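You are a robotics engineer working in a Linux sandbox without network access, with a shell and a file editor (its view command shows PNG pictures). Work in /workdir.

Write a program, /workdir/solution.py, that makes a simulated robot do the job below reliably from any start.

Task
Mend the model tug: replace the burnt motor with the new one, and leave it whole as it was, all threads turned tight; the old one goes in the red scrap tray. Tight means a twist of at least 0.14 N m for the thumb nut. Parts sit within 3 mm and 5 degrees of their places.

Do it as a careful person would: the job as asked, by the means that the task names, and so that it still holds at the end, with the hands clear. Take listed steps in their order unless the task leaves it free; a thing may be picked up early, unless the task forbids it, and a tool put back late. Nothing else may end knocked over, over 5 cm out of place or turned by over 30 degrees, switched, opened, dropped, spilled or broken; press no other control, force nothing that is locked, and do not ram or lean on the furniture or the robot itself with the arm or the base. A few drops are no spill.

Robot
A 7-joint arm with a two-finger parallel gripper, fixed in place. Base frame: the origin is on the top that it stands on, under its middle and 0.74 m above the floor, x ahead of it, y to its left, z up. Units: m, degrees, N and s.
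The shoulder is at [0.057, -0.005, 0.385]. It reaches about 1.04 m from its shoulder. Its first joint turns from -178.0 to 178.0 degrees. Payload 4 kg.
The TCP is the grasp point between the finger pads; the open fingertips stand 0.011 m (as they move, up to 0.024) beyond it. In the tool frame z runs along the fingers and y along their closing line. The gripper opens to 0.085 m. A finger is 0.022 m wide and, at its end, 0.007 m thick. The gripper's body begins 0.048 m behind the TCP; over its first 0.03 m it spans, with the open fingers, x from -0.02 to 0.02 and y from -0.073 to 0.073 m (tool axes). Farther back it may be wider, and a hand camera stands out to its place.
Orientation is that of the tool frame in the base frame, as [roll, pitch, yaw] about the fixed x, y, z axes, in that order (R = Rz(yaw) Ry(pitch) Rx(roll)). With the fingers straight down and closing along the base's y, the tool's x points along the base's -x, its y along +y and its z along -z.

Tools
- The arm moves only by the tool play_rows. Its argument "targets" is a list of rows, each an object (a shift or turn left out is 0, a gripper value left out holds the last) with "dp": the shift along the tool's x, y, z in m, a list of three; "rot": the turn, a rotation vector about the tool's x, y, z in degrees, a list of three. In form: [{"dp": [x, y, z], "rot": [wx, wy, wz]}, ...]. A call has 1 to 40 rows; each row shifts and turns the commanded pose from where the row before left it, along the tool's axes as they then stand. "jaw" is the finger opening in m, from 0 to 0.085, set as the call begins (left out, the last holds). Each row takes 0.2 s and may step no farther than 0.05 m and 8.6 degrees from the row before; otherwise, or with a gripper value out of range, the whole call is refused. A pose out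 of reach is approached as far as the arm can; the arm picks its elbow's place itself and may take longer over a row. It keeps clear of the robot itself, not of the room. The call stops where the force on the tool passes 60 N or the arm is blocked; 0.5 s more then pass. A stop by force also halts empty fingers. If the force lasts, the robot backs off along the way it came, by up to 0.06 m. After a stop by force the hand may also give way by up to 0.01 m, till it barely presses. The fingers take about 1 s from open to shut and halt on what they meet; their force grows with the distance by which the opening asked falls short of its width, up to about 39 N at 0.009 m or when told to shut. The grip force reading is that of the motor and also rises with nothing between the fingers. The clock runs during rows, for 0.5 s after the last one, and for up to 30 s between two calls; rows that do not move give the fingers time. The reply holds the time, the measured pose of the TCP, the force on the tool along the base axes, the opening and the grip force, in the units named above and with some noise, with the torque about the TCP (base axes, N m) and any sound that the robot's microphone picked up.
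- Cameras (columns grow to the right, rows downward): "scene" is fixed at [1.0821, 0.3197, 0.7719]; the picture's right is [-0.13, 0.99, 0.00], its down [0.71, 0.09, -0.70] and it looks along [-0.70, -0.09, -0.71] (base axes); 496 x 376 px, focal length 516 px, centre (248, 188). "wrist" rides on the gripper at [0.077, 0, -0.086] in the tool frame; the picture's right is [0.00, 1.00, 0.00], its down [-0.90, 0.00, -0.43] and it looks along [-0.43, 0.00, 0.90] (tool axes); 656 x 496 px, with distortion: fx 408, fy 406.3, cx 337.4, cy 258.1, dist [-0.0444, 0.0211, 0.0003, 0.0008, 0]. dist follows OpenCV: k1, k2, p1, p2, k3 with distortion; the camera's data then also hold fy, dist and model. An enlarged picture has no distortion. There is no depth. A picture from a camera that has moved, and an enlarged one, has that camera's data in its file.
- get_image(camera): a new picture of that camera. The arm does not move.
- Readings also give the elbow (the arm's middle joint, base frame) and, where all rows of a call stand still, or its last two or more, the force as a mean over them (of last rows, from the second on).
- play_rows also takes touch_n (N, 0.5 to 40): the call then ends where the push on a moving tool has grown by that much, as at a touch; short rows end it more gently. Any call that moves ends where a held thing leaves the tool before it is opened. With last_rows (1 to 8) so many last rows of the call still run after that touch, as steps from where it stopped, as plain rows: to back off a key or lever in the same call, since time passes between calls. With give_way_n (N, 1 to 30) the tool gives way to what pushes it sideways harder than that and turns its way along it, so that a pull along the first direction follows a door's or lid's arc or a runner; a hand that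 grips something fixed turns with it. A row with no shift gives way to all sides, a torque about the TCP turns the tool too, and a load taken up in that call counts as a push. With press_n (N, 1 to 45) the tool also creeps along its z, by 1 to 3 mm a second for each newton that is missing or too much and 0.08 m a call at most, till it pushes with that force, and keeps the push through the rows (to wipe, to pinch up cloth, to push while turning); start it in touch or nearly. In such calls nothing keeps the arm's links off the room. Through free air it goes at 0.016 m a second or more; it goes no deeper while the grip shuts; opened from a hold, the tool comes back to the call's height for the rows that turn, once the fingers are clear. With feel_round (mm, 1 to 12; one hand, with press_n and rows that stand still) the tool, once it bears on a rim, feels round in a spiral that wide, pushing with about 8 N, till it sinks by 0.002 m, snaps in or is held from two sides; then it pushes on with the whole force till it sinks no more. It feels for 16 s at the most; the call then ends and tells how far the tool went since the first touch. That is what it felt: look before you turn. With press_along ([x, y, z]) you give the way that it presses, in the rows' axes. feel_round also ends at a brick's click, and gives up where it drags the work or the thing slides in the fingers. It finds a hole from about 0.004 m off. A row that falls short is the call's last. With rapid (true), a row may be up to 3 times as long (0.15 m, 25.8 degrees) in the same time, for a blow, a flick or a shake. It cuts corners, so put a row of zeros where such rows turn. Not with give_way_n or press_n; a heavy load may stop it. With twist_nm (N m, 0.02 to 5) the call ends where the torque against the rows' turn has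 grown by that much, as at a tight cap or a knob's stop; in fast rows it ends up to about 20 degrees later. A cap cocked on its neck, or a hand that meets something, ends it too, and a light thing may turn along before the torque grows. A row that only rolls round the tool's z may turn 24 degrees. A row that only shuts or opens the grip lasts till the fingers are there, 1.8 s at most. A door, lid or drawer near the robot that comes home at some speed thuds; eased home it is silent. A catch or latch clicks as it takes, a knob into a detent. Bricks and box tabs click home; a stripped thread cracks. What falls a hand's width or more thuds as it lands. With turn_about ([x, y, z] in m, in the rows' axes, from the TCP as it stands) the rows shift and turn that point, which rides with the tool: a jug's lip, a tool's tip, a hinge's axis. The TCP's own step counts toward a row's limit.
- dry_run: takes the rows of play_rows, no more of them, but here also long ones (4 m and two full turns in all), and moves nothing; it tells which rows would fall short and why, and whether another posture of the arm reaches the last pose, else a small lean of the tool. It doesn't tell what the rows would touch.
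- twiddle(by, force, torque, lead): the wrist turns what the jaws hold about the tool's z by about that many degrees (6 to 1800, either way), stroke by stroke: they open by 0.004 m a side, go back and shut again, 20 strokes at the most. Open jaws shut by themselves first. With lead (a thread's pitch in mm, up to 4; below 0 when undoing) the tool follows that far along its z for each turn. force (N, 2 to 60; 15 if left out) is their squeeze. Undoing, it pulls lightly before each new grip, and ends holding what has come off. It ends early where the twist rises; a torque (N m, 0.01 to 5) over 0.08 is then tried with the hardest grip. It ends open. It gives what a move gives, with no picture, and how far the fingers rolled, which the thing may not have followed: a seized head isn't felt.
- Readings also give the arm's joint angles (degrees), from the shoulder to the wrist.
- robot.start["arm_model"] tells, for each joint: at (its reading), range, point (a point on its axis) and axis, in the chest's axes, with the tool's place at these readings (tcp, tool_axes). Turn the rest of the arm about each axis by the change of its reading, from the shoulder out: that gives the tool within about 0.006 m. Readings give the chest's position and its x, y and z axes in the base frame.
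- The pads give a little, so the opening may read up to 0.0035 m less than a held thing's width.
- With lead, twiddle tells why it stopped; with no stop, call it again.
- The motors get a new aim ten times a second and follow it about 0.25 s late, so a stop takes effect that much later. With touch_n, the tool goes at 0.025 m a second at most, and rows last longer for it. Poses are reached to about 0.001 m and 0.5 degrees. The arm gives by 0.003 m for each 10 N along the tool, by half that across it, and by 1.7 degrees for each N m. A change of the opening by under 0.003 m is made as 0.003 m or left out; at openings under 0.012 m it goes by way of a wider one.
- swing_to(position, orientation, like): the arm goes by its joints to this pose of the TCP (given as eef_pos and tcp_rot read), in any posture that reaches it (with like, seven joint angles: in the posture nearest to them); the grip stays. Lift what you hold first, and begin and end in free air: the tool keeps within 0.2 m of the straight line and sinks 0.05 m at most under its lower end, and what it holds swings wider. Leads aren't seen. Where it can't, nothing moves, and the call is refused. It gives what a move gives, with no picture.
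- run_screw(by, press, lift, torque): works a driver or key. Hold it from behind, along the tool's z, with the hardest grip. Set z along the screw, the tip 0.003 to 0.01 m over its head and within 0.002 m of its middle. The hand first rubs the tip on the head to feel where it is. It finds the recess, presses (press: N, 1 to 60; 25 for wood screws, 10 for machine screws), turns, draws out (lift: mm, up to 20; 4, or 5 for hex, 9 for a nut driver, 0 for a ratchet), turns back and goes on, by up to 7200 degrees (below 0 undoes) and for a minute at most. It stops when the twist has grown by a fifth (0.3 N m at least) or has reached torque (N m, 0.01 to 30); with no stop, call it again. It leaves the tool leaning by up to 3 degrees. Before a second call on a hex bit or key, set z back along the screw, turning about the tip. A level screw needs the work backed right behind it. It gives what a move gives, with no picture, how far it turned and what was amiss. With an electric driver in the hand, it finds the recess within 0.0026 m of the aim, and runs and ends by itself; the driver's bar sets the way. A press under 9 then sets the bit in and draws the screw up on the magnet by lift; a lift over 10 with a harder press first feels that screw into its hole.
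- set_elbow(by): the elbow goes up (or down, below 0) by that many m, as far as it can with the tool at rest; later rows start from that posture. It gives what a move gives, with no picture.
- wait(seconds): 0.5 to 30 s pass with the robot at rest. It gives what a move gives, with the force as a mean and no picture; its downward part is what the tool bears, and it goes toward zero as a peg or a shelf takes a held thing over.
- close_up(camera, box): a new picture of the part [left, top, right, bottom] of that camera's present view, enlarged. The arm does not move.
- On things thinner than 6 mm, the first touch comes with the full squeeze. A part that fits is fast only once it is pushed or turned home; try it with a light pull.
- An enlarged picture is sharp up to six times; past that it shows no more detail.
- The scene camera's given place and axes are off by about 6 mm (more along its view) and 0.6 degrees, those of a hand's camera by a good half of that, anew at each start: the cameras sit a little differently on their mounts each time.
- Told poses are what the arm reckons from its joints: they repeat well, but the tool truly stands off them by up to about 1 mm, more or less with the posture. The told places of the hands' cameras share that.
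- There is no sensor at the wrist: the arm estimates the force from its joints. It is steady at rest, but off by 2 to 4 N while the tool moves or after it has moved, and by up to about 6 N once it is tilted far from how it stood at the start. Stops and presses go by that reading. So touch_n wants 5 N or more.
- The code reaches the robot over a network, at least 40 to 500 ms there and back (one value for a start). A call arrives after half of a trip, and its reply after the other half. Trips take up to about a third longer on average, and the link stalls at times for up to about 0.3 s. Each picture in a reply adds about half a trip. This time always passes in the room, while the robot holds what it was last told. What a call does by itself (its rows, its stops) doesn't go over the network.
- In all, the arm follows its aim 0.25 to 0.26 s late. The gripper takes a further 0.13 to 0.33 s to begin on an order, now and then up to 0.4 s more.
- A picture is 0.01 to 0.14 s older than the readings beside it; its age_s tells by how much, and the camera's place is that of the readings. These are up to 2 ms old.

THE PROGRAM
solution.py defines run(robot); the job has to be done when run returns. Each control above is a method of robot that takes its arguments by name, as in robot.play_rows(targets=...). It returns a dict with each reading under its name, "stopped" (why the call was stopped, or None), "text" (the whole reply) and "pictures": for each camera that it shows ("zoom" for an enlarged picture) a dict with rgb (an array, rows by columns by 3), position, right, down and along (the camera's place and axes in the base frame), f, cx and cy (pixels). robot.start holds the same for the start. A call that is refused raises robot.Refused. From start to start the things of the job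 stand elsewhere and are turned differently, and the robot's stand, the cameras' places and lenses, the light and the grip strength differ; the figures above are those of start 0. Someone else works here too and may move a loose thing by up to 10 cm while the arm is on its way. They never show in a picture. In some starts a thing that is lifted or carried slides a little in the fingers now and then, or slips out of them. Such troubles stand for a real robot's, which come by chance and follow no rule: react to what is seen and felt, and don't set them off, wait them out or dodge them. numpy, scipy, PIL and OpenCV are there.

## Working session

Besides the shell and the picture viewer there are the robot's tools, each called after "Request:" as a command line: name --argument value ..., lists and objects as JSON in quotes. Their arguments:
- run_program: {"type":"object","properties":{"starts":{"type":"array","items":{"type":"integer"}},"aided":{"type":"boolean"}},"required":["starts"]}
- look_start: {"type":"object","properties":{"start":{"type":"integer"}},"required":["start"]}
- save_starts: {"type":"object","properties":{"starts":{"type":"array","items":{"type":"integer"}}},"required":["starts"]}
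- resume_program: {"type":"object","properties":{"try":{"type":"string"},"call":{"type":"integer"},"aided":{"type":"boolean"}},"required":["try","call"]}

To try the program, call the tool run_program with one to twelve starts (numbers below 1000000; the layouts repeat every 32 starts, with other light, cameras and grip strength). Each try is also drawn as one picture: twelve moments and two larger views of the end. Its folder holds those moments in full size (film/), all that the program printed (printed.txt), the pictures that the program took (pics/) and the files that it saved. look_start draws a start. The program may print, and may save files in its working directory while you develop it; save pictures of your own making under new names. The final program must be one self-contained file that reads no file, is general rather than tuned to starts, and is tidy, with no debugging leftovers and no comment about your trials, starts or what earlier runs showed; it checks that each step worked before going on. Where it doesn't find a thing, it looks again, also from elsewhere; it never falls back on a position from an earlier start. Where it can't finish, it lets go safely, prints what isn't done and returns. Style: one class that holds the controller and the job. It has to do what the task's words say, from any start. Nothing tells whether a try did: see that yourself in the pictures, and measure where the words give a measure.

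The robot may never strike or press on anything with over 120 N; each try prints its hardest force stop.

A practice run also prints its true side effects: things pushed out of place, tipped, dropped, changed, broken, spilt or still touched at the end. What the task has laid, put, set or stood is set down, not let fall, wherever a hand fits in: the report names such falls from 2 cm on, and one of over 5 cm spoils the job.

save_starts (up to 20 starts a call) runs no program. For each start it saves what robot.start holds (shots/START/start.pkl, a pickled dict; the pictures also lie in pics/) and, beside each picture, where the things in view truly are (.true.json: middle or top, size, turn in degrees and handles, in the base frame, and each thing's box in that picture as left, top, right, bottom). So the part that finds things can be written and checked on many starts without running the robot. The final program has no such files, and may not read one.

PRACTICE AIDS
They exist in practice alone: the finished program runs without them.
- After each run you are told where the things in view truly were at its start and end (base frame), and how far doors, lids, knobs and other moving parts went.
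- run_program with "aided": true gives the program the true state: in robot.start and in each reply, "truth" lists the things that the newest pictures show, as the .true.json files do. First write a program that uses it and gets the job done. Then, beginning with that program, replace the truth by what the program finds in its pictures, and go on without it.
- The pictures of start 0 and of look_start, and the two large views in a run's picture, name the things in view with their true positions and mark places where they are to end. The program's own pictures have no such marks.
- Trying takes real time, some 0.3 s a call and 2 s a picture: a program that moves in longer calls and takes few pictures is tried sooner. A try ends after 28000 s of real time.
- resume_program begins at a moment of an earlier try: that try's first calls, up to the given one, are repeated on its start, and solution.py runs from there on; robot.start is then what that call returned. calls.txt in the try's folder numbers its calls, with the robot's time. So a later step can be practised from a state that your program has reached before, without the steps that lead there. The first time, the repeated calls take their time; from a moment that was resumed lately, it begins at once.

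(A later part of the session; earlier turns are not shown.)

```bash
cd /workdir && wc -l src/* && cat src/a_*.py src/b_*.py
```

```text
  225 src/a_geometry.py
  141 src/b_models.py
  273 src/c_vision.py
  137 src/d_things.py
  143 src/e_planning.py
  662 src/f_robot.py
 1581 total
"""Replaces the burnt motor of the model tug and closes the tug again.

Every thing is modelled as a few convex prisms.  The same models serve to find
and measure things in the pictures and to plan grips that touch nothing else.
Poses are 4 x 4 matrices in metres; the shapes are written down in millimetres.
"""
from functools import cache
from itertools import product
from types import SimpleNamespace

import cv2
import numpy as np
from numpy.linalg import inv as inverse
from scipy.optimize import least_squares
from scipy.spatial.transform import Rotation

MM = 0.001

# For each tint: log(red / green) and log(blue / green) against the mat's, their tolerance, the range of
# log brightness against the mat's, and the way in RGB in which it stands out from what is around it.
TINTS = {
    "mat": (0.0, 0.0, 0.10, -1.2, 0.8, (0, 0, 0)),
    "white": (0.29, 0.07, 0.11, -0.75, 3.0, (1, 1, 2)),
    "steel": (0.29, 0.07, 0.14, -5.0, 3.0, (0, 0, 0)),
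    "dark": (0.35, 0.06, 0.16, -5.0, -0.35, (-1, -1, -1)),
    "wood": (0.47, -0.13, 0.13, -1.2, 0.8, (0, 0, 0)),
    "brown": (0.62, -0.03, 0.16, -1.8, 0.4, (0, 0, 0)),
    "brass": (0.46, -0.54, 0.19, -1.3, 3.0, (1, 0, -1)),
    "knurl": (0.40, -0.54, 0.35, -2.5, 3.0, (0, 0, 0)),
    "blue": (-0.10, 0.45, 0.17, -1.5, 1.0, (-1, 0, 1)),
    "red": (0.90, 0.09, 0.22, -1.8, 0.6, (1, -1, 0)),
}


# ---------------------------------------------------------------- poses

def pose(x=0.0, y=0.0, z=0.0, roll=0.0, pitch=0.0, yaw=0.0):
    result = np.eye(4)
    result[:3, :3] = Rotation.from_euler("xyz", [roll, pitch, yaw], degrees=True).as_matrix()
    result[:3, 3] = x, y, z
    return result


def nudge(step):
    """Pose from a shift (m) and a rotation vector (rad)."""
    result = np.eye(4)
    result[:3, :3] = cv2.Rodrigues(np.array(step[3:], float))[0]
    result[:3, 3] = step[:3]
    return result


def carry(at, points):
    return points @ at[:3, :3].T + at[:3, 3]


def shifted(at, shift):
    result = at.copy()
    result[:3, 3] += shift
    return result


def raised(at, height):
    return shifted(at, (0, 0, height))


def at_height(at, height):
    return raised(at, height - at[2, 3])


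def turned(at, angle):
    """The pose turned on the spot about the vertical."""
    return shifted(pose(yaw=angle) @ shifted(at, -at[:3, 3]), at[:3, 3])


def lean(at):
    """Angle of a pose's z axis from straight up."""
    return np.degrees(np.arccos(np.clip(at[2, 2], -1, 1)))


def bearing(points):
    return np.degrees(np.arctan2(points[..., 1], points[..., 0]))


def distance(a, b):
    return np.linalg.norm(a[:3, 3] - b[:3, 3])


def turn_between(a, b):
    return np.degrees(Rotation.from_matrix(a[:3, :3].T @ b[:3, :3]).magnitude())


def wrap(angle):
    return (angle + 180.0) % 360.0 - 180.0


def unit(vectors):
    return vectors / (np.linalg.norm(vectors, axis=-1, keepdims=True) + 1e-12)


def best(guesses):
    """The best of some (likeness, pose) pairs."""
    return max(guesses, key=lambda guess: guess[0], default=(0.0, None))


# ---------------------------------------------------------------- solids

def prism(outline, low, high, tint=None, sides=None, at=np.eye(4), seen=True):
    """Convex outline (counter-clockwise, mm) drawn out along z.

    tint is the colour of the two ends and sides that of the wall ("" where it
    mirrors its surroundings).  Unless seen, its edges are not looked for.
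    """
    outline = np.array(outline, float) * MM
    count = len(outline)
    rings = [carry(at, np.c_[outline, np.full(count, z * MM)]) for z in (low, high)]
    up = at[:3, 2]
    walls = unit(np.cross(np.roll(rings[0], -1, 0) - rings[0], up))
    faces = [(np.array([rings[0][i - 1], rings[0][i], rings[1][i], rings[1][i - 1]]), walls[i - 1],
              tint if sides is None else sides) for i in range(count)]
    bottom, top = (rings[0], -up, tint), (rings[1], up, tint)
    edges = []
    for i in range(count):
        edges += [(rings[0][i - 1], rings[0][i], faces[i], bottom), (rings[1][i - 1], rings[1][i], faces[i], top),
                  (rings[0][i - 1], rings[1][i - 1], faces[i], faces[i - 1])]
    return SimpleNamespace(edges=edges, faces=faces + [bottom, top], seen=seen, corners=np.vstack(rings))


def box(x0, x1, y0, y1, z0, z1, *args, **options):
    (x0, x1), (y0, y1) = sorted((x0, x1)), sorted((y0, y1))
    return prism([(x0, y0), (x1, y0), (x1, y1), (x0, y1)], z0, z1, *args, **options)


def circle(radius, x=0.0, y=0.0, corners=24):
    angles = np.arange(corners) * 2 * np.pi / corners
    return np.c_[x + radius * np.cos(angles), y + radius * np.sin(angles)]


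def rod(a, b, radius, tint):
    a, b = np.array(a, float), np.array(b, float)
    at = pose(*a * MM, 0, 90, np.degrees(np.arctan2(b[1] - a[1], b[0] - a[0])))
    solid = prism(circle(radius, corners=14), 0, np.linalg.norm(b - a), tint, at=at)
    solid.edges = solid.edges[2::3]
    return solid


def spread(corners, normal, spacing):
    """Points that cover a convex face evenly."""
    middle = corners.mean(0)
    u = unit(corners[1] - corners[0])
    axes = np.array([u, np.cross(normal, u)])
    flat = (corners - middle) @ axes.T
    lines = []
    for low, high in zip(flat.min(0), flat.max(0)):
        count = max(1, round((high - low) / spacing))
        lines.append(low + (np.arange(count) + 0.5) * (high - low) / count)
    grid = np.array(list(product(*lines)))
    inside = [cv2.pointPolygonTest(flat.astype(np.float32), tuple(p), False) >= 0 for p in grid]
    return middle + grid[inside] @ axes


def shape(solids, spacing):
    """Gathers solids into planes, points along their edges and points on their skin."""
    planes, first, rim, skin, outer = [], [], [], [], []
    for solid in solids:
        first.append(len(planes))
        planes += [np.r_[normal, -normal @ corners[0]] for corners, normal, _ in solid.faces]
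        outer.append(solid.corners)
        for a, b, left, right in solid.edges:
            length = np.linalg.norm(b - a)
            count = max(1, round(length / (spacing * MM)))
            points = a + np.outer((np.arange(count) + 0.5) / count, b - a)
            outer.append(points)
            if solid.seen:
                weight = min(1.0, length / (spacing * MM))
                keys = [TINTS[face[2]][5] if face[2] else (0, 0, 0) for face in (left, right)]
                rim += [np.r_[p, unit(b - a), left[1], right[1], weight, keys[0], keys[1]] for p in points]
        for corners, normal, tint in solid.faces:
            if tint:
                skin += [(p, normal, tint) for p in spread(corners, normal, 2 * spacing * MM)]
    rim = np.array(rim).reshape(-1, 19)
    outer = np.vstack(outer)
    return SimpleNamespace(
        planes=np.array(planes), first=np.array(first), outer=outer,
        low=outer.min(0), high=outer.max(0), corners=[solid.corners for solid in solids],
        rim=rim[:, :3], along=rim[:, 3:6], left=rim[:, 6:9], right=rim[:, 9:12], weight=rim[:, 12],
        left_key=rim[:, 13:16], right_key=rim[:, 16:19],
        sharp=(rim[:, 6:9] * rim[:, 9:12]).sum(1) < 0.85,
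        skin=np.array([s[0] for s in skin]).reshape(-1, 3),
        outward=np.array([s[1] for s in skin]).reshape(-1, 3),
        tints=np.array([list(TINTS).index(s[2]) for s in skin], int))


def clearance(points, form, at):
    """Rough distance of each point from a shape; below zero inside it."""
    heights = carry(inverse(at), points) @ form.planes[:, :3].T + form.planes[:, 3]
    return np.maximum.reduceat(heights, form.first, 1).min(1)


def hidden(points, eye, form, at, swell):
    """Tells for each point whether a shape, swollen by so much, hides it from the eye."""
    back = inverse(at)
    near = carry(back, points) @ form.planes[:, :3].T + form.planes[:, 3] - swell
    far = form.planes[:, :3] @ carry(back, eye) + form.planes[:, 3] - swell
    cross = near / np.where(near == far, 1e-12, near - far)
    enter = np.where(near > 0, np.where(far < 0, cross, 2.0), 0.0)
    leave = np.where((near <= 0) & (far > 0), cross, 1.0)
    return (np.maximum.reduceat(enter, form.first, 1)
            < np.minimum.reduceat(leave, form.first, 1)).any(1)


def gap(form, at, other, other_at, limit):
    """Rough distance between two shapes, where it is less than limit."""
    for a, a_at, b, b_at in ((form, at, other, other_at), (other, other_at, form, at)):
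        points = carry(inverse(b_at) @ a_at, a.outer)
        near = points[((points > b.low - limit) & (points < b.high + limit)).all(1)]
        if len(near):
            limit = min(limit, clearance(near, b, np.eye(4)).min())
            if limit <= 0:
                break
    return limit


def resting(form, at, level):
    """The pose moved up or down till the shape's lowest point is at a level."""
    return raised(at, level - carry(at, form.outer)[:, 2].min())


# ---------------------------------------------------------------- the things

MAT_TOP, DECK_TOP, TRAY_FLOOR = 0.010, 0.072, 0.014
STUDS = {"fore nut": (40, 13), "aft nut": (-40, -13)}
SIGNS = list(product((1, -1), repeat=2))
ALONG_X = pose(roll=90, yaw=90)


def hull_solids():
    """The hull on its stand; the origin is on the table under the motor, x points to the bow."""
    port = [(-145, 12), (-135, 32), (-110, 46), (-60, 53), (30, 53), (80, 43), (120, 24), (145, 3)]
    deck = [(x, -y) for x, y in port] + port[::-1]
    plain = {"seen": False}
    return ([prism(deck, 45, 71.9, "wood", "", **plain), prism(np.multiply(deck, 0.8), 20, 45, **plain),
             box(-88, 88, -42, 42, 10, 22, **plain), box(-59.4, 59.4, -25, 25, 72, 75, "white", ""),
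             box(20.4, 23.4, -8, 8, 75, 87.5, **plain), box(-34, -21, -7, 7, 75, 79, **plain)]
            + [rod((*a, 72.1), (*b, 72.1), 1.9, "dark") for a, b in zip(deck, deck[1:] + deck[:1])]
            + [box(52 * s, 60 * s, 18 * t, 25.5 * t, 75, 82, **plain) for s, t in SIGNS]
            + [box(13 * s, 19 * s, 12.5 * t, 16.4 * t, 75, 86.5, **plain) for s, t in SIGNS]
            + [prism(circle(3, x, y, 8), 75, 114, **plain) for x, y in STUDS.values()]
            + [prism(circle(3, x, y, 8), 72, 85, **plain) for x, y in ((113, 0), (-112, 16), (-112, -16))])


def deckhouse_solids(at=np.eye(4)):
    return [box(-63.4, 63.4, -28.9, 28.9, -25.5, 25, "white", at=at),
            prism(circle(9, -30, 0, 16), 25, 34.5, at=at), box(20, 48, -14, 14, 25, 32, at=at, seen=False)]


def wheelhouse_solids(at=np.eye(4)):
    return [box(-22.8, 22.8, -21.8, 21.8, 14.5, 17.2, "white", "", at=at),
            box(-19.5, 19.5, -19.5, 19.5, -17.5, 14.5, "brown", at=at),
            prism(circle(2.5, 8, 0, 8), 17.2, 22.5, at=at, seen=False)]


def funnel_solids(at=np.eye(4)):
    return [prism(circle(13.4), -20, 12.2, "", "brass", at=at), prism(circle(13.7), 12.2, 20, "", "dark", at=at),
            prism(circle(11.3), 0, 20.1, at=at)]


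def motor_solids(cap, can, flats):
    section = np.delete(np.clip(circle(11.85), (-12, -9.8), (12, 9.8)), [5, 6, 7, 17, 18, 19], 0)
    return [prism(section, -20, 12.1, can, at=ALONG_X), prism(section, 12.1, 20, cap, at=ALONG_X),
            prism(circle(4.1, corners=14), -31, -24, "brass", at=ALONG_X),
            box(-19.9, 12, -6.1, 6.1, -9.9, 9.9, flats, "", seen=flats != can)]


def tray_solids():
    corner = circle(8, 50.3, 35.5, 12)[:4]
    rim = list(np.r_[corner, corner[::-1] * (-1, 1), -corner, corner[::-1] * (1, -1)])
    return ([box(-55, 55, -40, 40, 10, 14, "red", seen=False)]
            + [box(55 * s, 58.5 * s, -38, 38, 14, 30, "red", seen=False) for s in (1, -1)]
            + [box(-53, 53, 40 * s, 43.5 * s, 14, 30, "red", seen=False) for s in (1, -1)]
            + [rod((*a, 29.6), (*b, 29.6), 2, "red") for a, b in zip(rim, rim[1:] + rim[:1])])


def tip_reach(opening):
    """How far the fingertips stand beyond the TCP; they swing forward as they shut."""
    return np.sqrt(0.0575 ** 2 - (opening / 2 - 0.0057) ** 2) - 0.033


@cache
def hand_shapes(opening_mm):
    """The fingers alone and the whole hand with its camera, in the tool frame."""
    w, tip = opening_mm / 2, tip_reach(opening_mm * MM) / MM
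    fingers = []
    for at in (ALONG_X, pose(yaw=180) @ ALONG_X):
        fingers += [box(w, w + 7.3, tip - 38, tip, -11, 11, at=at),
                    prism([(w + 2, tip - 45), (w + 17, tip - 45), (w + 16, tip - 26), (w + 13, tip - 18),
                           (w + 2, tip - 18)], -8, 8, at=at),
                    prism([(w, tip - 58), (w + 31, tip - 58), (w + 31, tip - 47), (w + 15, tip - 38),
                           (w, tip - 38)], -14, 14, at=at),
                    prism([(6, -95), (52, -95), (w + 33, tip - 56), (w + 27, tip - 48), (w, tip - 50)],
                          -20, 20, at=at)]
    body = [box(-20, 20, -30, 30, -70, -48), box(-38, 38, -43, 43, -160, -70), box(60, 102, -22, 22, -122, -78),
            box(-55, 86, -45, 45, -165, -120), box(-56, -30, -30, 30, -127, -88),
            prism(circle(48, corners=8), -360, -165)]
    return shape(fingers, 8), shape(fingers + body, 8)


def part(solids, spacing, cue, twins=(np.eye(4),), rests=((0, 0),), pinches=()):
    """A thing with the tint to seek it by, the turns that leave it alike and the ways it can lie.

    A pinch is the closing line (axis of the thing), the width there, the point between
    the pads, how far the fingertips may reach past that point (all mm) and its cost.
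    """
    return SimpleNamespace(form=shape(solids, spacing), cue=cue, pinches=pinches, twins=twins,
                           rests=[pose(0, 0, 0, *rest) for rest in rests])


def motor(cap, can, flats):
    return part(motor_solids(cap, can, flats), 2, cap, [pose(), pose(roll=180)],
                [(0, 0), (90, 0), (0, 90)],
                [(1, 24, (0, 0, 0), (5, 2), 0), (0, 51, (-5.5, 0, 0), (5,), 20), (2, 20, (0, 0, 0), (5, 2), 30)])


ROUND = [pose(yaw=yaw) for yaw in range(0, 360, 15)]
EITHER_END = [pose(), pose(yaw=180)]
ANY_FACE = [(0, 0), (180, 0), (90, 0), (-90, 0), (0, 90), (0, -90)]
NUT = part([prism(circle(11), -2.7, 7, "brass", "knurl"), prism(circle(6.75, corners=20), -7, -2.6, "brass", "knurl"),
            prism(circle(3.85, corners=16), -7.1, 7.1)], 2, "brass", ROUND, [(0, 0), (180, 0), (90, 0)],
           [(1, 21, (0, 0, 2), (6, 3), 0), (2, 14, (0, 0, 0), (5,), 60)])
PARTS = {
    "hull": part(hull_solids(), 5, "wood"),
    "tray": part(tray_solids(), 4, "red", EITHER_END),
    "deckhouse": part(deckhouse_solids(), 4, "white", rests=ANY_FACE, pinches=[
        (1, 58, (0, 0, 13), (9,), 0), (1, 58, (42, 0, 0), (9,), 30), (1, 58, (-42, 0, 0), (9,), 30),
        (2, 51, (0, 15, 0), (9,), 30), (2, 51, (0, -15, 0), (9,), 30),
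        (2, 51, (-52, 0, 0), (6,), 40), (2, 51, (56, 0, 0), (6,), 40)]),
    "wheelhouse": part(wheelhouse_solids(), 3, "brown", rests=ANY_FACE, pinches=[
        (1, 44, (0, 0, 10), (8,), 0), (0, 46, (0, 0, 10), (8,), 0), (2, 40, (0, 0, 2.5), (8,), 30)]),
    "funnel": part(funnel_solids(), 3, "brass", ROUND, [(0, 0), (180, 0), (90, 0)], [
        (1, 27, (0, 0, 4), (8, 4), 0), (1, 27, (0, 0, -6), (8, 4), 10)]),
    "clamp": part([box(-50, 50, -22, 22, -3.95, 3.95, "blue"),
                   *[prism(circle(3.6, x, y, 16), -4.05, 4.05) for x, y in STUDS.values()]], 3, "blue",
                  EITHER_END, [(0, 0), (180, 0), (90, 0), (0, 90)], [
        (1, 44, (0, 0, 0), (2.5,), 0), (1, 44, (25, 0, 0), (2.5,), 25), (1, 44, (-25, 0, 0), (2.5,), 25),
        (2, 8, (0, 0, 0), (5,), 30)]),
    "fore nut": NUT,
    "aft nut": NUT,
    "burnt motor": motor("dark", "dark", "dark"),
    "new motor": motor("white", "", "steel"),
}

# Where each part belongs, on what.
SEATS = {
    "deckhouse": ("hull", pose(z=0.0975)),
    "wheelhouse": ("deckhouse", pose(x=0.034, z=0.043)),
    "funnel": ("deckhouse", pose(x=-0.030, z=0.0455)),
    "clamp": ("hull", pose(z=0.099)),
    "burnt motor": ("hull", pose(z=0.085)),
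    "new motor": ("hull", pose(z=0.085)),
    **{nut: ("hull", pose(x * MM, y * MM, 0.110)) for nut, (x, y) in STUDS.items()},
}


def whole_tug(spacing, *more):
    house = SEATS["deckhouse"][1]
    return shape(hull_solids() + deckhouse_solids(house) + wheelhouse_solids(house @ SEATS["wheelhouse"][1])
                 + funnel_solids(house @ SEATS["funnel"][1]) + list(more), spacing)
```

```bash
cd /workdir && cat src/c_*.py
```

```text
# ---------------------------------------------------------------- pictures

def mat_colour(rgb):
    """Log colour of the green mat, by which all tints are judged."""
    logs = np.log(np.maximum(rgb[::4, ::4].reshape(-1, 3), 0) + 6)
    green = logs[(logs[:, 1] - logs[:, 0] > 0.18) & (logs[:, 1] > logs[:, 2]) & (logs[:, 1] > 3.8)]
    return np.median(green, 0) if len(green) > 0.03 * len(logs) else np.array([4.37, 4.67, 4.52])


def tint_likeness(view, colours):
    """How like each tint some colours are, from 0 to 1."""
    red, green, blue = np.moveaxis(np.log(colours + 6) - view.mat.astype(np.float32), -1, 0)
    return np.array([np.exp(-((red - green - r) ** 2 + (blue - green - b) ** 2) / (2 * wide ** 2))
                     * np.clip(0.5 + np.minimum(green - low, high - green) / 0.4, 0, 1)
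                     for r, b, wide, low, high, _ in TINTS.values()])


def develop(picture, tool):
    """Turns a picture into a view: free of distortion, with the pose of its camera."""
    focal = np.array([picture["f"], picture.get("fy", picture["f"])])
    centre = np.array([picture["cx"], picture["cy"]]) - 0.5
    rgb = picture["rgb"].astype(np.float32)
    if "dist" in picture:
        matrix = np.array([[focal[0], 0, centre[0]], [0, focal[1], centre[1]], [0, 0, 1]])
        maps = cv2.initUndistortRectifyMap(matrix, np.array(picture["dist"], float), None, matrix,
                                           rgb.shape[1::-1], cv2.CV_32FC1)
        rgb = cv2.remap(rgb, *maps, cv2.INTER_CUBIC, borderMode=cv2.BORDER_REPLICATE)
    told = np.eye(4)
    told[:3, :3] = Rotation.from_matrix(
        np.array([picture["right"], picture["down"], picture["along"]]).T).as_matrix()
    told[:3, 3] = picture["position"]
    return SimpleNamespace(rgb=cv2.GaussianBlur(np.clip(rgb, 0, 255), (0, 0), 0.7), focal=focal,
                           centre=centre, told=told, at=told, tool=tool, hand=[], mat=mat_colour(rgb), maps=None)


def project(view, points):
    local = carry(inverse(view.at), points)
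    return local[..., :2] / np.maximum(local[..., 2:], 1e-3) * view.focal + view.centre


def in_frame(view, pixels, border=4):
    size = np.array(view.rgb.shape[1::-1])
    return ((pixels >= border) & (pixels < size - border)).all(-1)


def unblocked(view, points, form, at, others):
    """Tells which points of a shape are in the picture with nothing in front of them."""
    eye = view.at[:3, 3]
    free = in_frame(view, project(view, points))
    for other, other_at, swell in [(form, at, -0.05 * MM)] + others:
        if free.any():
            free[free] = ~hidden(points[free], eye, other, other_at, swell)
    return free


def facing_edges(view, form, at):
    """Indices of the rim points of a shape that lie on an outline or a crease."""
    rays = unit(carry(inverse(at), view.at[:3, 3]) - form.rim)
    left, right = (rays * form.left).sum(1), (rays * form.right).sum(1)
    creased = form.sharp & (np.minimum(left, right) > 0.15)
    return np.flatnonzero(((left * right < 0) | creased) & (abs((rays * form.along).sum(1)) < 0.95))


def seen_edges(view, form, at, others):
    index = facing_edges(view, form, at)
    return index[unblocked(view, carry(at, form.rim[index]), form, at, others)]


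def expected_edges(view, form, at, index):
    """Pixels of some rim points, the normals there and the change of colour along these."""
    points = carry(at, form.rim[index])
    pixels = project(view, points)
    normals = unit(project(view, points + MM * form.along[index] @ at[:3, :3].T) - pixels)[:, ::-1] * [1, -1]
    rays = carry(inverse(at), view.at[:3, 3]) - form.rim[index]
    left, right = form.left[index], form.right[index]
    sees_left, sees_right = ((rays * face).sum(1, keepdims=True) > 0 for face in (left, right))
    both = sees_left & sees_right
    inward = np.where(both, left - right, -left - right) @ at[:3, :3].T
    key = form.left_key[index] * sees_left + form.right_key[index] * sees_right * np.where(both, -1, 1)
    side = ((project(view, points + MM * inward) - pixels) * normals).sum(1, keepdims=True)
    return pixels, normals, unit(key) * np.sign(side)


def match_edges(view, pixels, normals, keys, reach):
    """Looks across each expected edge for the real one: its offset in pixels and its strength."""
    steps = np.arange(-reach - 2, reach + 3)
    lines = pixels[:, None] + steps[:, None] * normals[:, None]
    sideways = normals[:, None, ::-1] * [1, -1]
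    colours = sum(cv2.remap(view.rgb, (lines + k * sideways).astype(np.float32), None,
                            cv2.INTER_LINEAR, borderMode=cv2.BORDER_REPLICATE) for k in (-1.5, 0, 1.5)) / 3
    change = (colours[:, 2:] - colours[:, :-2]) / 2
    slope = np.linalg.norm(change, axis=2)
    before, here, after = slope[:, :-2], slope[:, 1:-1], slope[:, 2:]
    agrees = np.clip(1 + 4 * (unit(change[:, 1:-1]) * keys[:, None]).sum(2), 0.05, 1)
    strength = here ** 2 / (here ** 2 + 16) * agrees * (here >= np.maximum(before, after))
    worth = strength * here / (here + 6) * np.exp(-0.5 * (steps[2:-2] / reach) ** 2)
    chosen = np.arange(len(pixels)), worth.argmax(1)
    before, here, after = before[chosen], here[chosen], after[chosen]
    fine = 0.5 * (before - after) / np.minimum(before - 2 * here + after, -1e-6)
    return steps[2:-2][chosen[1]] + np.clip(fine, -0.5, 0.5), strength[chosen]


def edge_equations(view, form, at, index, reach):
    """Misfit of a shape's edges (px), its weights, the points and the misfit's gradients there."""
    points = carry(at, form.rim[index])
    pixels, normals, keys = expected_edges(view, form, at, index)
    offset, strength = match_edges(view, pixels, normals, keys, reach)
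    local = carry(inverse(view.at), points)
    across = normals * view.focal / local[:, 2:]
    gradient = np.c_[across, -(across * local[:, :2]).sum(1) / local[:, 2]] @ view.at[:3, :3].T
    weight = form.weight[index] * strength / (1 + (offset / (0.5 * reach)) ** 2) ** 2
    return offset, weight, points, gradient


def levers(points, gradient, frame):
    """How the misfits change with small shifts and turns along a frame's axes."""
    return np.c_[gradient @ frame[:3, :3], np.cross(points - frame[:3, 3], gradient) @ frame[:3, :3]]


def fit(views, form, at, others, slack, reaches, axes=np.eye(4)):
    """Moves a shape till its edges lie on those in the views.

    slack tells how far it may be off along and about the axes (mm, degrees);
    reaches are the distances in pixels within which edges are sought, round by round.
    """
    firmness = 1 / (np.r_[np.multiply(slack[:3], MM), np.radians(slack[3:])] + 1e-7) ** 2
    moved = np.zeros(6)
    for reach in reaches:
        shown = [(view, seen_edges(view, form, at, others + view.hand)) for view in views]
        for _ in range(3):
            frame = axes.copy()
            frame[:3, 3] = at[:3, 3]
            matrix, pull = np.diag(firmness), -firmness * moved
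            for view, index in shown:
                if len(index):
                    offset, weight, points, gradient = edge_equations(view, form, at, index, reach)
                    lever = levers(points, gradient, frame)
                    matrix += (lever.T * weight) @ lever
                    pull += (lever.T * weight) @ offset
            step = np.linalg.solve(matrix, pull)
            moved += step
            at = frame @ nudge(step) @ inverse(frame) @ at
    return at


def seen_skin(view, form, at, others):
    rays = unit(carry(inverse(at), view.at[:3, 3]) - form.skin)
    index = np.flatnonzero((rays * form.outward).sum(1) > 0.25)
    return index[unblocked(view, carry(at, form.skin[index]), form, at, others)]


def likeness(view, form, at, others):
    """How well a shape at a pose explains a view (0 to 1), and what share of it is in sight."""
    edges = seen_edges(view, form, at, others + view.hand)
    skin = seen_skin(view, form, at, others + view.hand)
    if len(edges) < 12 or len(skin) < 3:
        return 0.0, 0.0
    offset, strength = match_edges(view, *expected_edges(view, form, at, edges), 3)
    grain = max(1.0, 0.3 * MM * view.focal[0] / distance(view.at, at))
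    outline = np.average(strength * np.exp(-0.5 * (offset / grain) ** 2), weights=form.weight[edges])
    u, v = np.round(project(view, carry(at, form.skin[skin]))).astype(int).T
    colour = tint_likeness(view, view.rgb[v, u])[form.tints[skin], np.arange(len(skin))].mean()
    share = form.weight[edges].sum() / form.weight[facing_edges(view, form, at)].sum()
    return outline ** 0.65 * colour ** 0.35, share


def search_maps(view):
    """Blurred maps of the tints and of edges in eight directions."""
    if view.maps is None:
        dx, dy = (cv2.Sobel(view.rgb, cv2.CV_32F, *order) / 8 for order in ((1, 0), (0, 1)))
        xx, xy, yy = (dx * dx).sum(2), (dx * dy).sum(2), (dy * dy).sum(2)
        angle, strength = np.arctan2(2 * xy, xx - yy), (xx + yy) / (xx + yy + 40)
        edges = [cv2.dilate(strength * np.clip(np.cos(angle - k * np.pi / 4), 0, 1) ** 2, np.ones((3, 3)))
                 for k in range(8)]
        view.maps = np.array([cv2.GaussianBlur(layer.astype(np.float32), (0, 0), 1.2)
                              for layer in [*tint_likeness(view, view.rgb), *edges]])
    return view.maps


def sweep(view, form, at, others, radius, stride=2.5):
    """Slides a shape over the level, by up to radius, to where it suits a view best: (worth, pose)."""
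    edges = seen_edges(view, form, at, others + view.hand)
    skin = seen_skin(view, form, at, others + view.hand)
    if len(edges) < 12 or len(skin) < 3:
        return 0.0, at
    edges, skin = edges[::1 + len(edges) // 150], skin[::1 + len(skin) // 200]
    pixels, normals, _ = expected_edges(view, form, at, edges)
    directions = np.round(np.arctan2(normals[:, 1], normals[:, 0]) / (np.pi / 8)).astype(int) % 8
    pixels = np.r_[pixels, project(view, carry(at, form.skin[skin]))]
    layers = np.r_[len(TINTS) + directions, form.tints[skin]]
    weights = np.r_[form.weight[edges] / form.weight[edges].sum(), np.full(len(skin), 0.6 / len(skin))]
    line = np.arange(-radius, radius, stride * distance(view.at, at) / view.focal[0])
    shifts = np.array([(x, y, 0) for x in line for y in line if x * x + y * y <= radius ** 2])
    slides = project(view, at[:3, 3] + shifts) - project(view, at[:3, 3])
    maps = search_maps(view)
    u, v = (np.clip(np.round(pixels[:, k] + slides[:, k, None]).astype(int), 0, maps.shape[2 - k] - 1)
            for k in (0, 1))
    worth = maps[layers, v, u] @ weights
    return worth.max(), shifted(at, shifts[worth.argmax()])


def on_level(view, pixel, height):
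    ray = view.at[:3, :3] @ np.r_[(np.array(pixel) - view.centre) / view.focal, 1]
    return view.at[:3, 3] + ray * (height - view.at[2, 3]) / min(ray[2], -0.05)


def patches(view, tint, size, count, allowed=1.0):
    """The pixels at the hearts of the clearest patches of a tint, about size pixels across."""
    layer = search_maps(view)[list(TINTS).index(tint)]
    strength = (cv2.GaussianBlur(layer * allowed, (0, 0), max(1, size / 5))
                - 0.6 * cv2.GaussianBlur(layer * allowed, (0, 0), min(size, 40)))
    found = []
    while len(found) < count and strength.max() > 0.04:
        found.append(cv2.minMaxLoc(strength)[3])
        cv2.circle(strength, found[-1], int(size) + 1, 0, -1)
    return found


def cover(view, shapes):
    """Mask of the pixels that some placed shapes take up."""
    mask = np.zeros(view.rgb.shape[:2], np.uint8)
    for form, at, _ in shapes:
        for corners in form.corners:
            pixels = np.clip(project(view, carry(at, corners)), -1e4, 1e4).astype(np.int32)
            cv2.fillConvexPoly(mask, cv2.convexHull(pixels), 1)
    return cv2.dilate(mask, np.ones((5, 5), np.uint8)) > 0


def find_tug(view):
    """The whole tug in a view from afar: (likeness, pose)."""
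    form = whole_tug(8, box(-200, 200, -110, 110, 0, 10, "mat", seen=False))
    size = 0.03 * view.focal[0] / view.at[2, 3]
    guesses = []
    for pixel in patches(view, "wood", size, 4) + patches(view, "brass", size / 2, 2):
        x, y, _ = on_level(view, pixel, DECK_TOP)
        guesses += [sweep(view, form, pose(x, y, yaw=yaw), [], 0.12, 5) for yaw in range(0, 360, 12)]
    found = []
    for _, at in sorted(guesses, key=lambda guess: -guess[0])[:6]:
        at = best(sweep(view, form, turned(at, yaw), [], 0.015) for yaw in range(-8, 9, 2))[1]
        at = fit([view], form, at, [], (8, 8, 8, 0.5, 0.5, 3), (6, 5, 4, 3, 2))
        found.append((likeness(view, form, at, [])[0], pose(*at[:2, 3], yaw=bearing(at[:3, 0]))))
    return best(found)


def calibrate(views, at):
    """Finds how the hand camera sits on its mount, from views of the whole tug from several sides.

    Returns the camera's correction, the tug's pose and the misfit that is left (px).
    """
    def unpack(x):
        return nudge(x[:6] * [MM, MM, MM, 0.002, 0.002, 0.002]), at @ pose(x[6] * MM, x[7] * MM, yaw=x[8])

    def misfit(x):
        mount, placed = unpack(x)
        parts = [x[:6] * 0.5]
        for view, points, pixels, normals in sightings:
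            view.at = view.told @ mount
            parts.append(((project(view, carry(placed, points)) - pixels) * normals).sum(1))
        return np.concatenate(parts)

    form, guess = whole_tug(4), np.zeros(9)
    for heights, radius in (((-7, -2.5, 2.5, 7), 0.014), ((-2, 0, 2), 0.005)):
        sightings = []
        for view in views:
            starts = [sweep(view, form, raised(unpack(guess)[1], z * MM), [], radius)[1] for z in heights]
            fits = [fit([view], form, start, [], (5, 5, 5, 0.5, 0.5, 2), (8, 6, 4, 3, 2, 2)) for start in starts]
            seen = max(fits, key=lambda seen: likeness(view, form, seen, [])[0])
            index = seen_edges(view, form, seen, view.hand)
            sightings.append((view, form.rim[index], *expected_edges(view, form, seen, index)[:2]))
        guess = least_squares(misfit, guess).x
    return *unpack(guess), np.sqrt(np.mean(misfit(guess) ** 2))
```

```bash
cd /workdir && cat src/d_*.py src/e_*.py
```

```text
# ---------------------------------------------------------------- finding things

ON_LEVEL = (5, 5, 0, 0, 0, 8)
ASKEW = (5, 5, 4, 8, 8, 8)
BETWEEN_PADS = (5, 1, 5, 1, 8, 1)
WIDE = (3, 2, 1.5, 1, 0.7, 0.4)
LEVELS = (MAT_TOP, 0.0, TRAY_FLOOR, DECK_TOP, 0.075, 0.095, 0.103, 0.109)


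def blockers(world, name):
    return [(PARTS[other].form, at, 0.5 * MM) for other, at in world.items() if other != name]


@cache
def ways_to_lie(name):
    thing, ways = PARTS[name], []
    for rest, yaw in product(thing.rests, range(0, 360, 15)):
        way = pose(yaw=yaw) @ rest
        if all(abs(way @ twin - other).max() > 0.05 for other in ways for twin in thing.twins):
            ways.append(way)
    return ways


def tipped(name, at):
    """Angle by which a thing is off standing the right way up."""
    return min(lean(at @ twin) for twin in PARTS[name].twins)


def mismatch(name, at, place):
    """Distance and angle between a thing and a place, whichever twin of it suits best."""
    if PARTS[name].twins is ROUND:
        return distance(at, place), lean(inverse(place) @ at)
    return distance(at, place), min(turn_between(at @ twin, place) for twin in PARTS[name].twins)


def laid_flat(name, at):
    """The nearest pose in which a thing lies on one of its faces, and the angle to it."""
    thing = PARTS[name]
    ups = [at[:3, :3] @ twin[:3, :3] @ rest[2, :3] for rest in thing.rests for twin in thing.twins]
    up = max(ups, key=lambda axis: axis[2])
    angle = np.arccos(min(1.0, up[2]))
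    flat = nudge(np.r_[0, 0, 0, unit(np.cross(up, (0, 0, 1))) * angle]) @ at
    flat[:3, 3] = at[:3, 3]
    return flat, np.degrees(angle)


def borne(world, name, point, level, radius):
    """Tells whether there is something to stand on at this level, within a radius of a point."""
    shapes = [(form, at) for form, at, _ in blockers(world, name)]
    if level <= MAT_TOP:
        return all(clearance(np.array([[*point[:2], level + 4 * MM]]), *placed)[0] > 0 for placed in shapes)
    below = np.c_[np.r_[[point[:2]], circle(radius, *point[:2], 8)], np.full(9, level - MM)]
    return any(clearance(below, *placed).min() < 0.3 * MM for placed in shapes)


def refit(views, name, at, world, slack, sizes=(2, 1.2, 0.7, 0.4), axes=np.eye(4)):
    """Fits a thing from a guess at its pose, seeking edges within sizes (mm): (likeness, pose)."""
    form, others = PARTS[name].form, blockers(world, name)
    scale = MM * views[0].focal[0] / distance(views[0].at, at)
    fitted = fit(views, form, at, others, slack, [max(2, round(size * scale)) for size in sizes], axes)
    if PARTS[name].twins is ROUND:
        spin = inverse(fitted) @ at
        fitted = fitted @ pose(yaw=np.degrees(np.arctan2(spin[1, 0] - spin[0, 1], spin[0, 0] + spin[1, 1])))
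    marks = np.array([likeness(view, form, fitted, others) for view in views])
    return marks[:, 0] @ marks[:, 1] / max(marks[:, 1].sum(), 0.2), fitted


def in_sight(view, name, world):
    """What share of a thing a view should show."""
    return likeness(view, PARTS[name].form, world[name], blockers(world, name))[1]


def settle(views, name, at, world):
    """Fits a thing askew, and flat on each level that may bear it; the best: (likeness, pose)."""
    form = PARTS[name].form
    score, free = refit(views, name, at, world, ASKEW, WIDE)
    propped = any(gap(form, free, other, other_at, 4 * MM) < 4 * MM for other, other_at, _ in blockers(world, name))
    found = [(score - (0.07 if propped else 0.2), free)]
    flat, angle = laid_flat(name, free)
    ray = flat[:3, 3] - views[0].at[:3, 3]
    for level in LEVELS:
        drop = resting(form, flat, level)[2, 3] - flat[2, 3]
        if angle < 15 and abs(drop) < 8 * MM and borne(world, name, flat[:3, 3], level, 0.3 * max(form.high)):
            score, placed = refit(views, name, shifted(flat, ray * drop / ray[2]), world, ON_LEVEL)
            found.append((score - 0.03 * (level == 0), placed))
    return best(found)


def track(view, name, at, world):
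    """Fits a thing that should be about where it was: (likeness, pose)."""
    thing, others = PARTS[name], blockers(world, name)
    slid = best(sweep(view, thing.form, turned(at, yaw), others, 0.015)
                for yaw in ((0,) if thing.twins is ROUND else range(-12, 13, 3)))[1]
    found = [refit([view], name, start, world, ON_LEVEL, WIDE) for start in (at, slid)]
    if thing.pinches:
        score, other = settle([view], name, best(found)[1], world)
        found.append((score - 0.02, other))
    return best(found)


def track_held(view, name, at, world):
    """Fits a thing between the pads, where it may have slid: (likeness, pose)."""
    stayed = refit([view], name, at, world, (0, 0.3, 0, 0, 0, 0.3), axes=view.tool)
    starts = [shifted(at, view.tool[:3, :3] @ (x * MM, 0, z * MM))
              for x, z in ((0, 0), (2.5, 2), (5, 5), (-2.5, -2), (-5, -4), (0, 8))]
    score, slid = best(refit([view], name, start, world, BETWEEN_PADS, WIDE, view.tool) for start in starts)
    return best([stayed, (score - 0.03, slid)])


def seek(views, name, world, area):
    """Looks for a thing lying any way on any level, mostly on a placed shape: all (likeness, pose)."""
    view, thing, others = views[0], PARTS[name], blockers(world, name)
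    span = np.sort(thing.form.high - thing.form.low)
    size = span[1] * view.focal[0] / view.at[2, 3]
    alike = [other for other in others if list(TINTS).index(thing.cue) in other[0].tints]
    allowed = np.where(cover(view, [(*area, 0)]), 1.0, 0.4) * np.where(cover(view, alike), 0.6, 1.0)
    allowed[cover(view, view.hand)] = 0
    guesses = []
    for pixel, level in product(patches(view, thing.cue, size, 7, allowed.astype(np.float32)),
                                (MAT_TOP, DECK_TOP, 0.1) if thing.pinches else (MAT_TOP,)):
        if borne(world, name, on_level(view, pixel, level + span[0] / 2), level, span[1] / 2):
            for way in ways_to_lie(name):
                lying = resting(thing.form, way, level)
                start = shifted(lying, on_level(view, pixel, level + span[0] / 2) * (1, 1, 0))
                worth, at = sweep(view, thing.form, start, others, 0.5 * span[2] + 0.004, max(2.0, size / 20))
                guesses.append((worth - 0.02 * (tipped(name, at) > 45), at))
    found, tried = [], []
    for worth, at in sorted(guesses, key=lambda guess: -guess[0]):
        if len(tried) < 12 and worth > 0.4 and all(
                distance(at, other) > 0.008 or turn_between(at, other) > 20 for other in tried):
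            tried.append(at)
            at = refit([view], name, at, world, ON_LEVEL, (4, 3, 2))[1]
            score, at = settle(views, name, at, world) if thing.pinches else track(view, name, at, world)
            found.append((score - 0.04 * (tipped(name, at) > 45), at))
    return found


# ---------------------------------------------------------------- planning

SHOULDER = np.array([0.06, 0.0, 0.385])
WRIST_BEHIND_TCP = 0.3095
HAND_CAMERA = np.array([0.077, 0.0, -0.086])
ROBOT_STAND = shape([prism(circle(115, corners=16), 0, 63), box(-115, 124, -130, 225, 62, 105),
                     prism(circle(70, 60, 0, 8), 105, 450), prism(circle(45, -45, 165, 8), 105, 700)], 12)
# The repair board that the tug stands on, the table, and the room to leave to the leaflet behind the board.
BOARD = shape([box(-380, 380, -210, 150, 0, 10)], 50)
SURROUNDINGS = shape([box(-900, 900, -900, 900, -50, 0),
                      prism([(160, 0), (420, 0), (420, 275), (352, 275)], -300, 360, at=ALONG_X)], 30)
CELL = 0.01
CELLS = np.array([[(x * CELL, y * CELL, MAT_TOP) for x in range(-36, 37)] for y in range(-24, 25)])
TILTS = (0, 8, 16, 24, 32, 39, 45, 51, 58)


def twist(tools):
    """Heading of tools that point more or less down."""
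    return np.degrees(np.arctan2(tools[..., 1, 0] + tools[..., 0, 1], tools[..., 0, 0] - tools[..., 1, 1]))


def wrist(tools):
    return tools[..., :3, 3] - WRIST_BEHIND_TCP * tools[..., :3, 2] - SHOULDER


def last_joint(tools):
    """About the angle at which the arm's last joint stands for these tool poses."""
    return wrap(twist(tools) - bearing(wrist(tools)))


def strain(tools, steepest):
    """Cost of tool poses, in degrees of tilt; infinite where the arm can't get there."""
    tilt = np.degrees(np.arccos(np.clip(-tools[..., 2, 2], -1, 1)))
    reach, roll = np.linalg.norm(wrist(tools), axis=-1), abs(last_joint(tools))
    cost = (tilt + 0.1 * roll + np.maximum(roll - 150, 0)
            + 500 * (np.maximum(0.28 - reach, 0) + np.maximum(reach - 0.69, 0)))
    return np.where((tilt <= steepest) & (reach > 0.255) & (reach < 0.72), cost, np.inf)


def lowest_tip(tools, width):
    """Height of the lowest corner of the fingertips."""
    return (tools[..., 2, 3] + tip_reach(width) * tools[..., 2, 2] - 0.011 * abs(tools[..., 2, 0])
            - (width / 2 + 0.0073) * abs(tools[..., 2, 1]))


def between(start, target, joint, count):
    """Poses on the way round the arm's foot to a target; the last joint, now at joint, stays in its range."""
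    joint = joint + wrap(last_joint(start) - joint)
    turn = last_joint(target) - joint + wrap(bearing(wrist(target)) - bearing(wrist(start)))
    rest = Rotation.from_matrix((inverse(turned(start, turn)) @ target)[:3, :3]).as_rotvec()
    a, b = start[:3, 3] - SHOULDER, target[:3, 3] - SHOULDER
    swing = wrap(bearing(b) - bearing(a))
    way = []
    for share in np.arange(1, count + 1) / count:
        at = turned(start, turn * share) @ nudge(np.r_[0, 0, 0, rest * share])
        at[:3, 3] = SHOULDER + ((1 - share) * carry(pose(yaw=swing * share), a)
                                + share * carry(pose(yaw=swing * (share - 1)), b))
        way.append(at)
    return way


def rows_along(start, path, step, turn):
    """Rows that lead through some poses, in steps of at most so many metres and degrees."""
    rows = []
    for target in path:
        change = inverse(start) @ target
        shift, spin = change[:3, 3], Rotation.from_matrix(change[:3, :3]).as_rotvec()
        count = int(max(np.linalg.norm(shift) / step, np.degrees(np.linalg.norm(spin)) / turn)) + 1
        rows += [{"dp": Rotation.from_rotvec(-spin * k / count).apply(shift / count).tolist(),
                  "rot": np.degrees(spin / count).tolist()} for k in range(count)]
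        start = target
    return rows


def height_range(name, at):
    heights = carry(at, PARTS[name].form.outer)[:, 2]
    return heights.min(), heights.max()


def grips_for(name, at):
    """All ways to pinch a thing where it lies, each with the tool's pose in the thing's frame."""
    thing, floor, grips = PARTS[name], height_range(name, at)[0], []
    signs = (1,) if thing.twins is ROUND else (1, -1)
    for (axis, width, centre, bites, cost), twin, sign in product(thing.pinches, thing.twins, signs):
        across, middle = sign * (at @ twin)[:3, axis], carry(at @ twin, np.multiply(centre, MM))
        if abs(across[2]) > 0.75:
            continue
        down = unit(across * across[2] - (0, 0, 1))
        for bite, tilt, aside in product(bites, np.union1d(TILTS, np.negative(TILTS)), (0, 5)):
            ahead = Rotation.from_rotvec(across * np.radians(tilt)).apply(down)
            side = np.cross(across, ahead)
            tool = np.eye(4)
            tool[:3] = np.c_[side, across, ahead, middle + ahead * (bite * MM - tip_reach(width * MM))
                             + side * aside * MM * np.sign(side[2])]
            spared = max(0.0, floor + 1.3 * MM - lowest_tip(tool, width * MM))
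            left = bite + spared * ahead[2] / MM
            if left > -1 and (not aside or abs(tilt) > 30):
                grips.append(SimpleNamespace(at=inverse(at) @ raised(tool, spared), width=width * MM,
                                             cost=cost + 3 * (bites[0] - left) + aside))
    return grips


def mat_in_view(view, points):
    """Tells which points are seen to be bare mat."""
    pixels = project(view, points)
    inside = in_frame(view, pixels)
    u, v = np.round(pixels[inside]).astype(int).T
    inside[inside] = tint_likeness(view, view.rgb[v, u])[0] > 0.5
    return inside


def footprint(name, at, origin, size):
    """Mask of the board's cells that a thing covers; origin is the cell of the board's origin."""
    mask = np.zeros(size, np.uint8)
    cells = carry(at, PARTS[name].form.outer)[:, :2] / CELL + origin
    return cv2.fillConvexPoly(mask, cv2.convexHull(np.round(cells).astype(np.int32)), 1)


def free_spots(name, at, world, board, bare):
    """Places on the bare mat for a thing, the right way up if may be, clear of all else: (cost, pose)."""
    def want_of_room(blocked, wanted):
        room = CELL * cv2.distanceTransform((blocked == 0).astype(np.uint8), cv2.DIST_L2, 5)
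        return np.where(blocked, 1e6, 1000 * np.maximum(wanted - room, 0))

    crowding = want_of_room(~bare, 0.025) + sum(
        want_of_room(footprint(other, inverse(board) @ place, -CELLS[0, 0, :2] / CELL, bare.shape),
                     0.05 if other == "hull" else 0.065) for other, place in world.items())
    points = carry(board, CELLS)
    trouble = (100 * np.linalg.norm(points[..., :2] - at[:2, 3], axis=-1)
               + 500 * np.maximum(abs(np.linalg.norm((points - SHOULDER)[..., :2], axis=-1) - 0.48) - 0.15, 0))
    spots = []
    for way in ways_to_lie(name):
        costs = trouble + cv2.dilate(crowding, footprint(name, way, (9, 9), (19, 19)))
        for _ in range(2):
            cost, _, cell, _ = cv2.minMaxLoc(costs)
            cv2.circle(costs, cell, 8, 1e6, -1)
            if cost < 1e6:
                place = resting(PARTS[name].form, board @ shifted(way, CELLS[cell[1], cell[0]]), MAT_TOP)
                askance = abs(wrap(bearing(place[:3, 0]) - bearing(place[:3, 3] - SHOULDER)))
                spots.append((cost + 3 * tipped(name, way) + 0.12 * askance * (PARTS[name].twins is not ROUND), place))
    return spots
```

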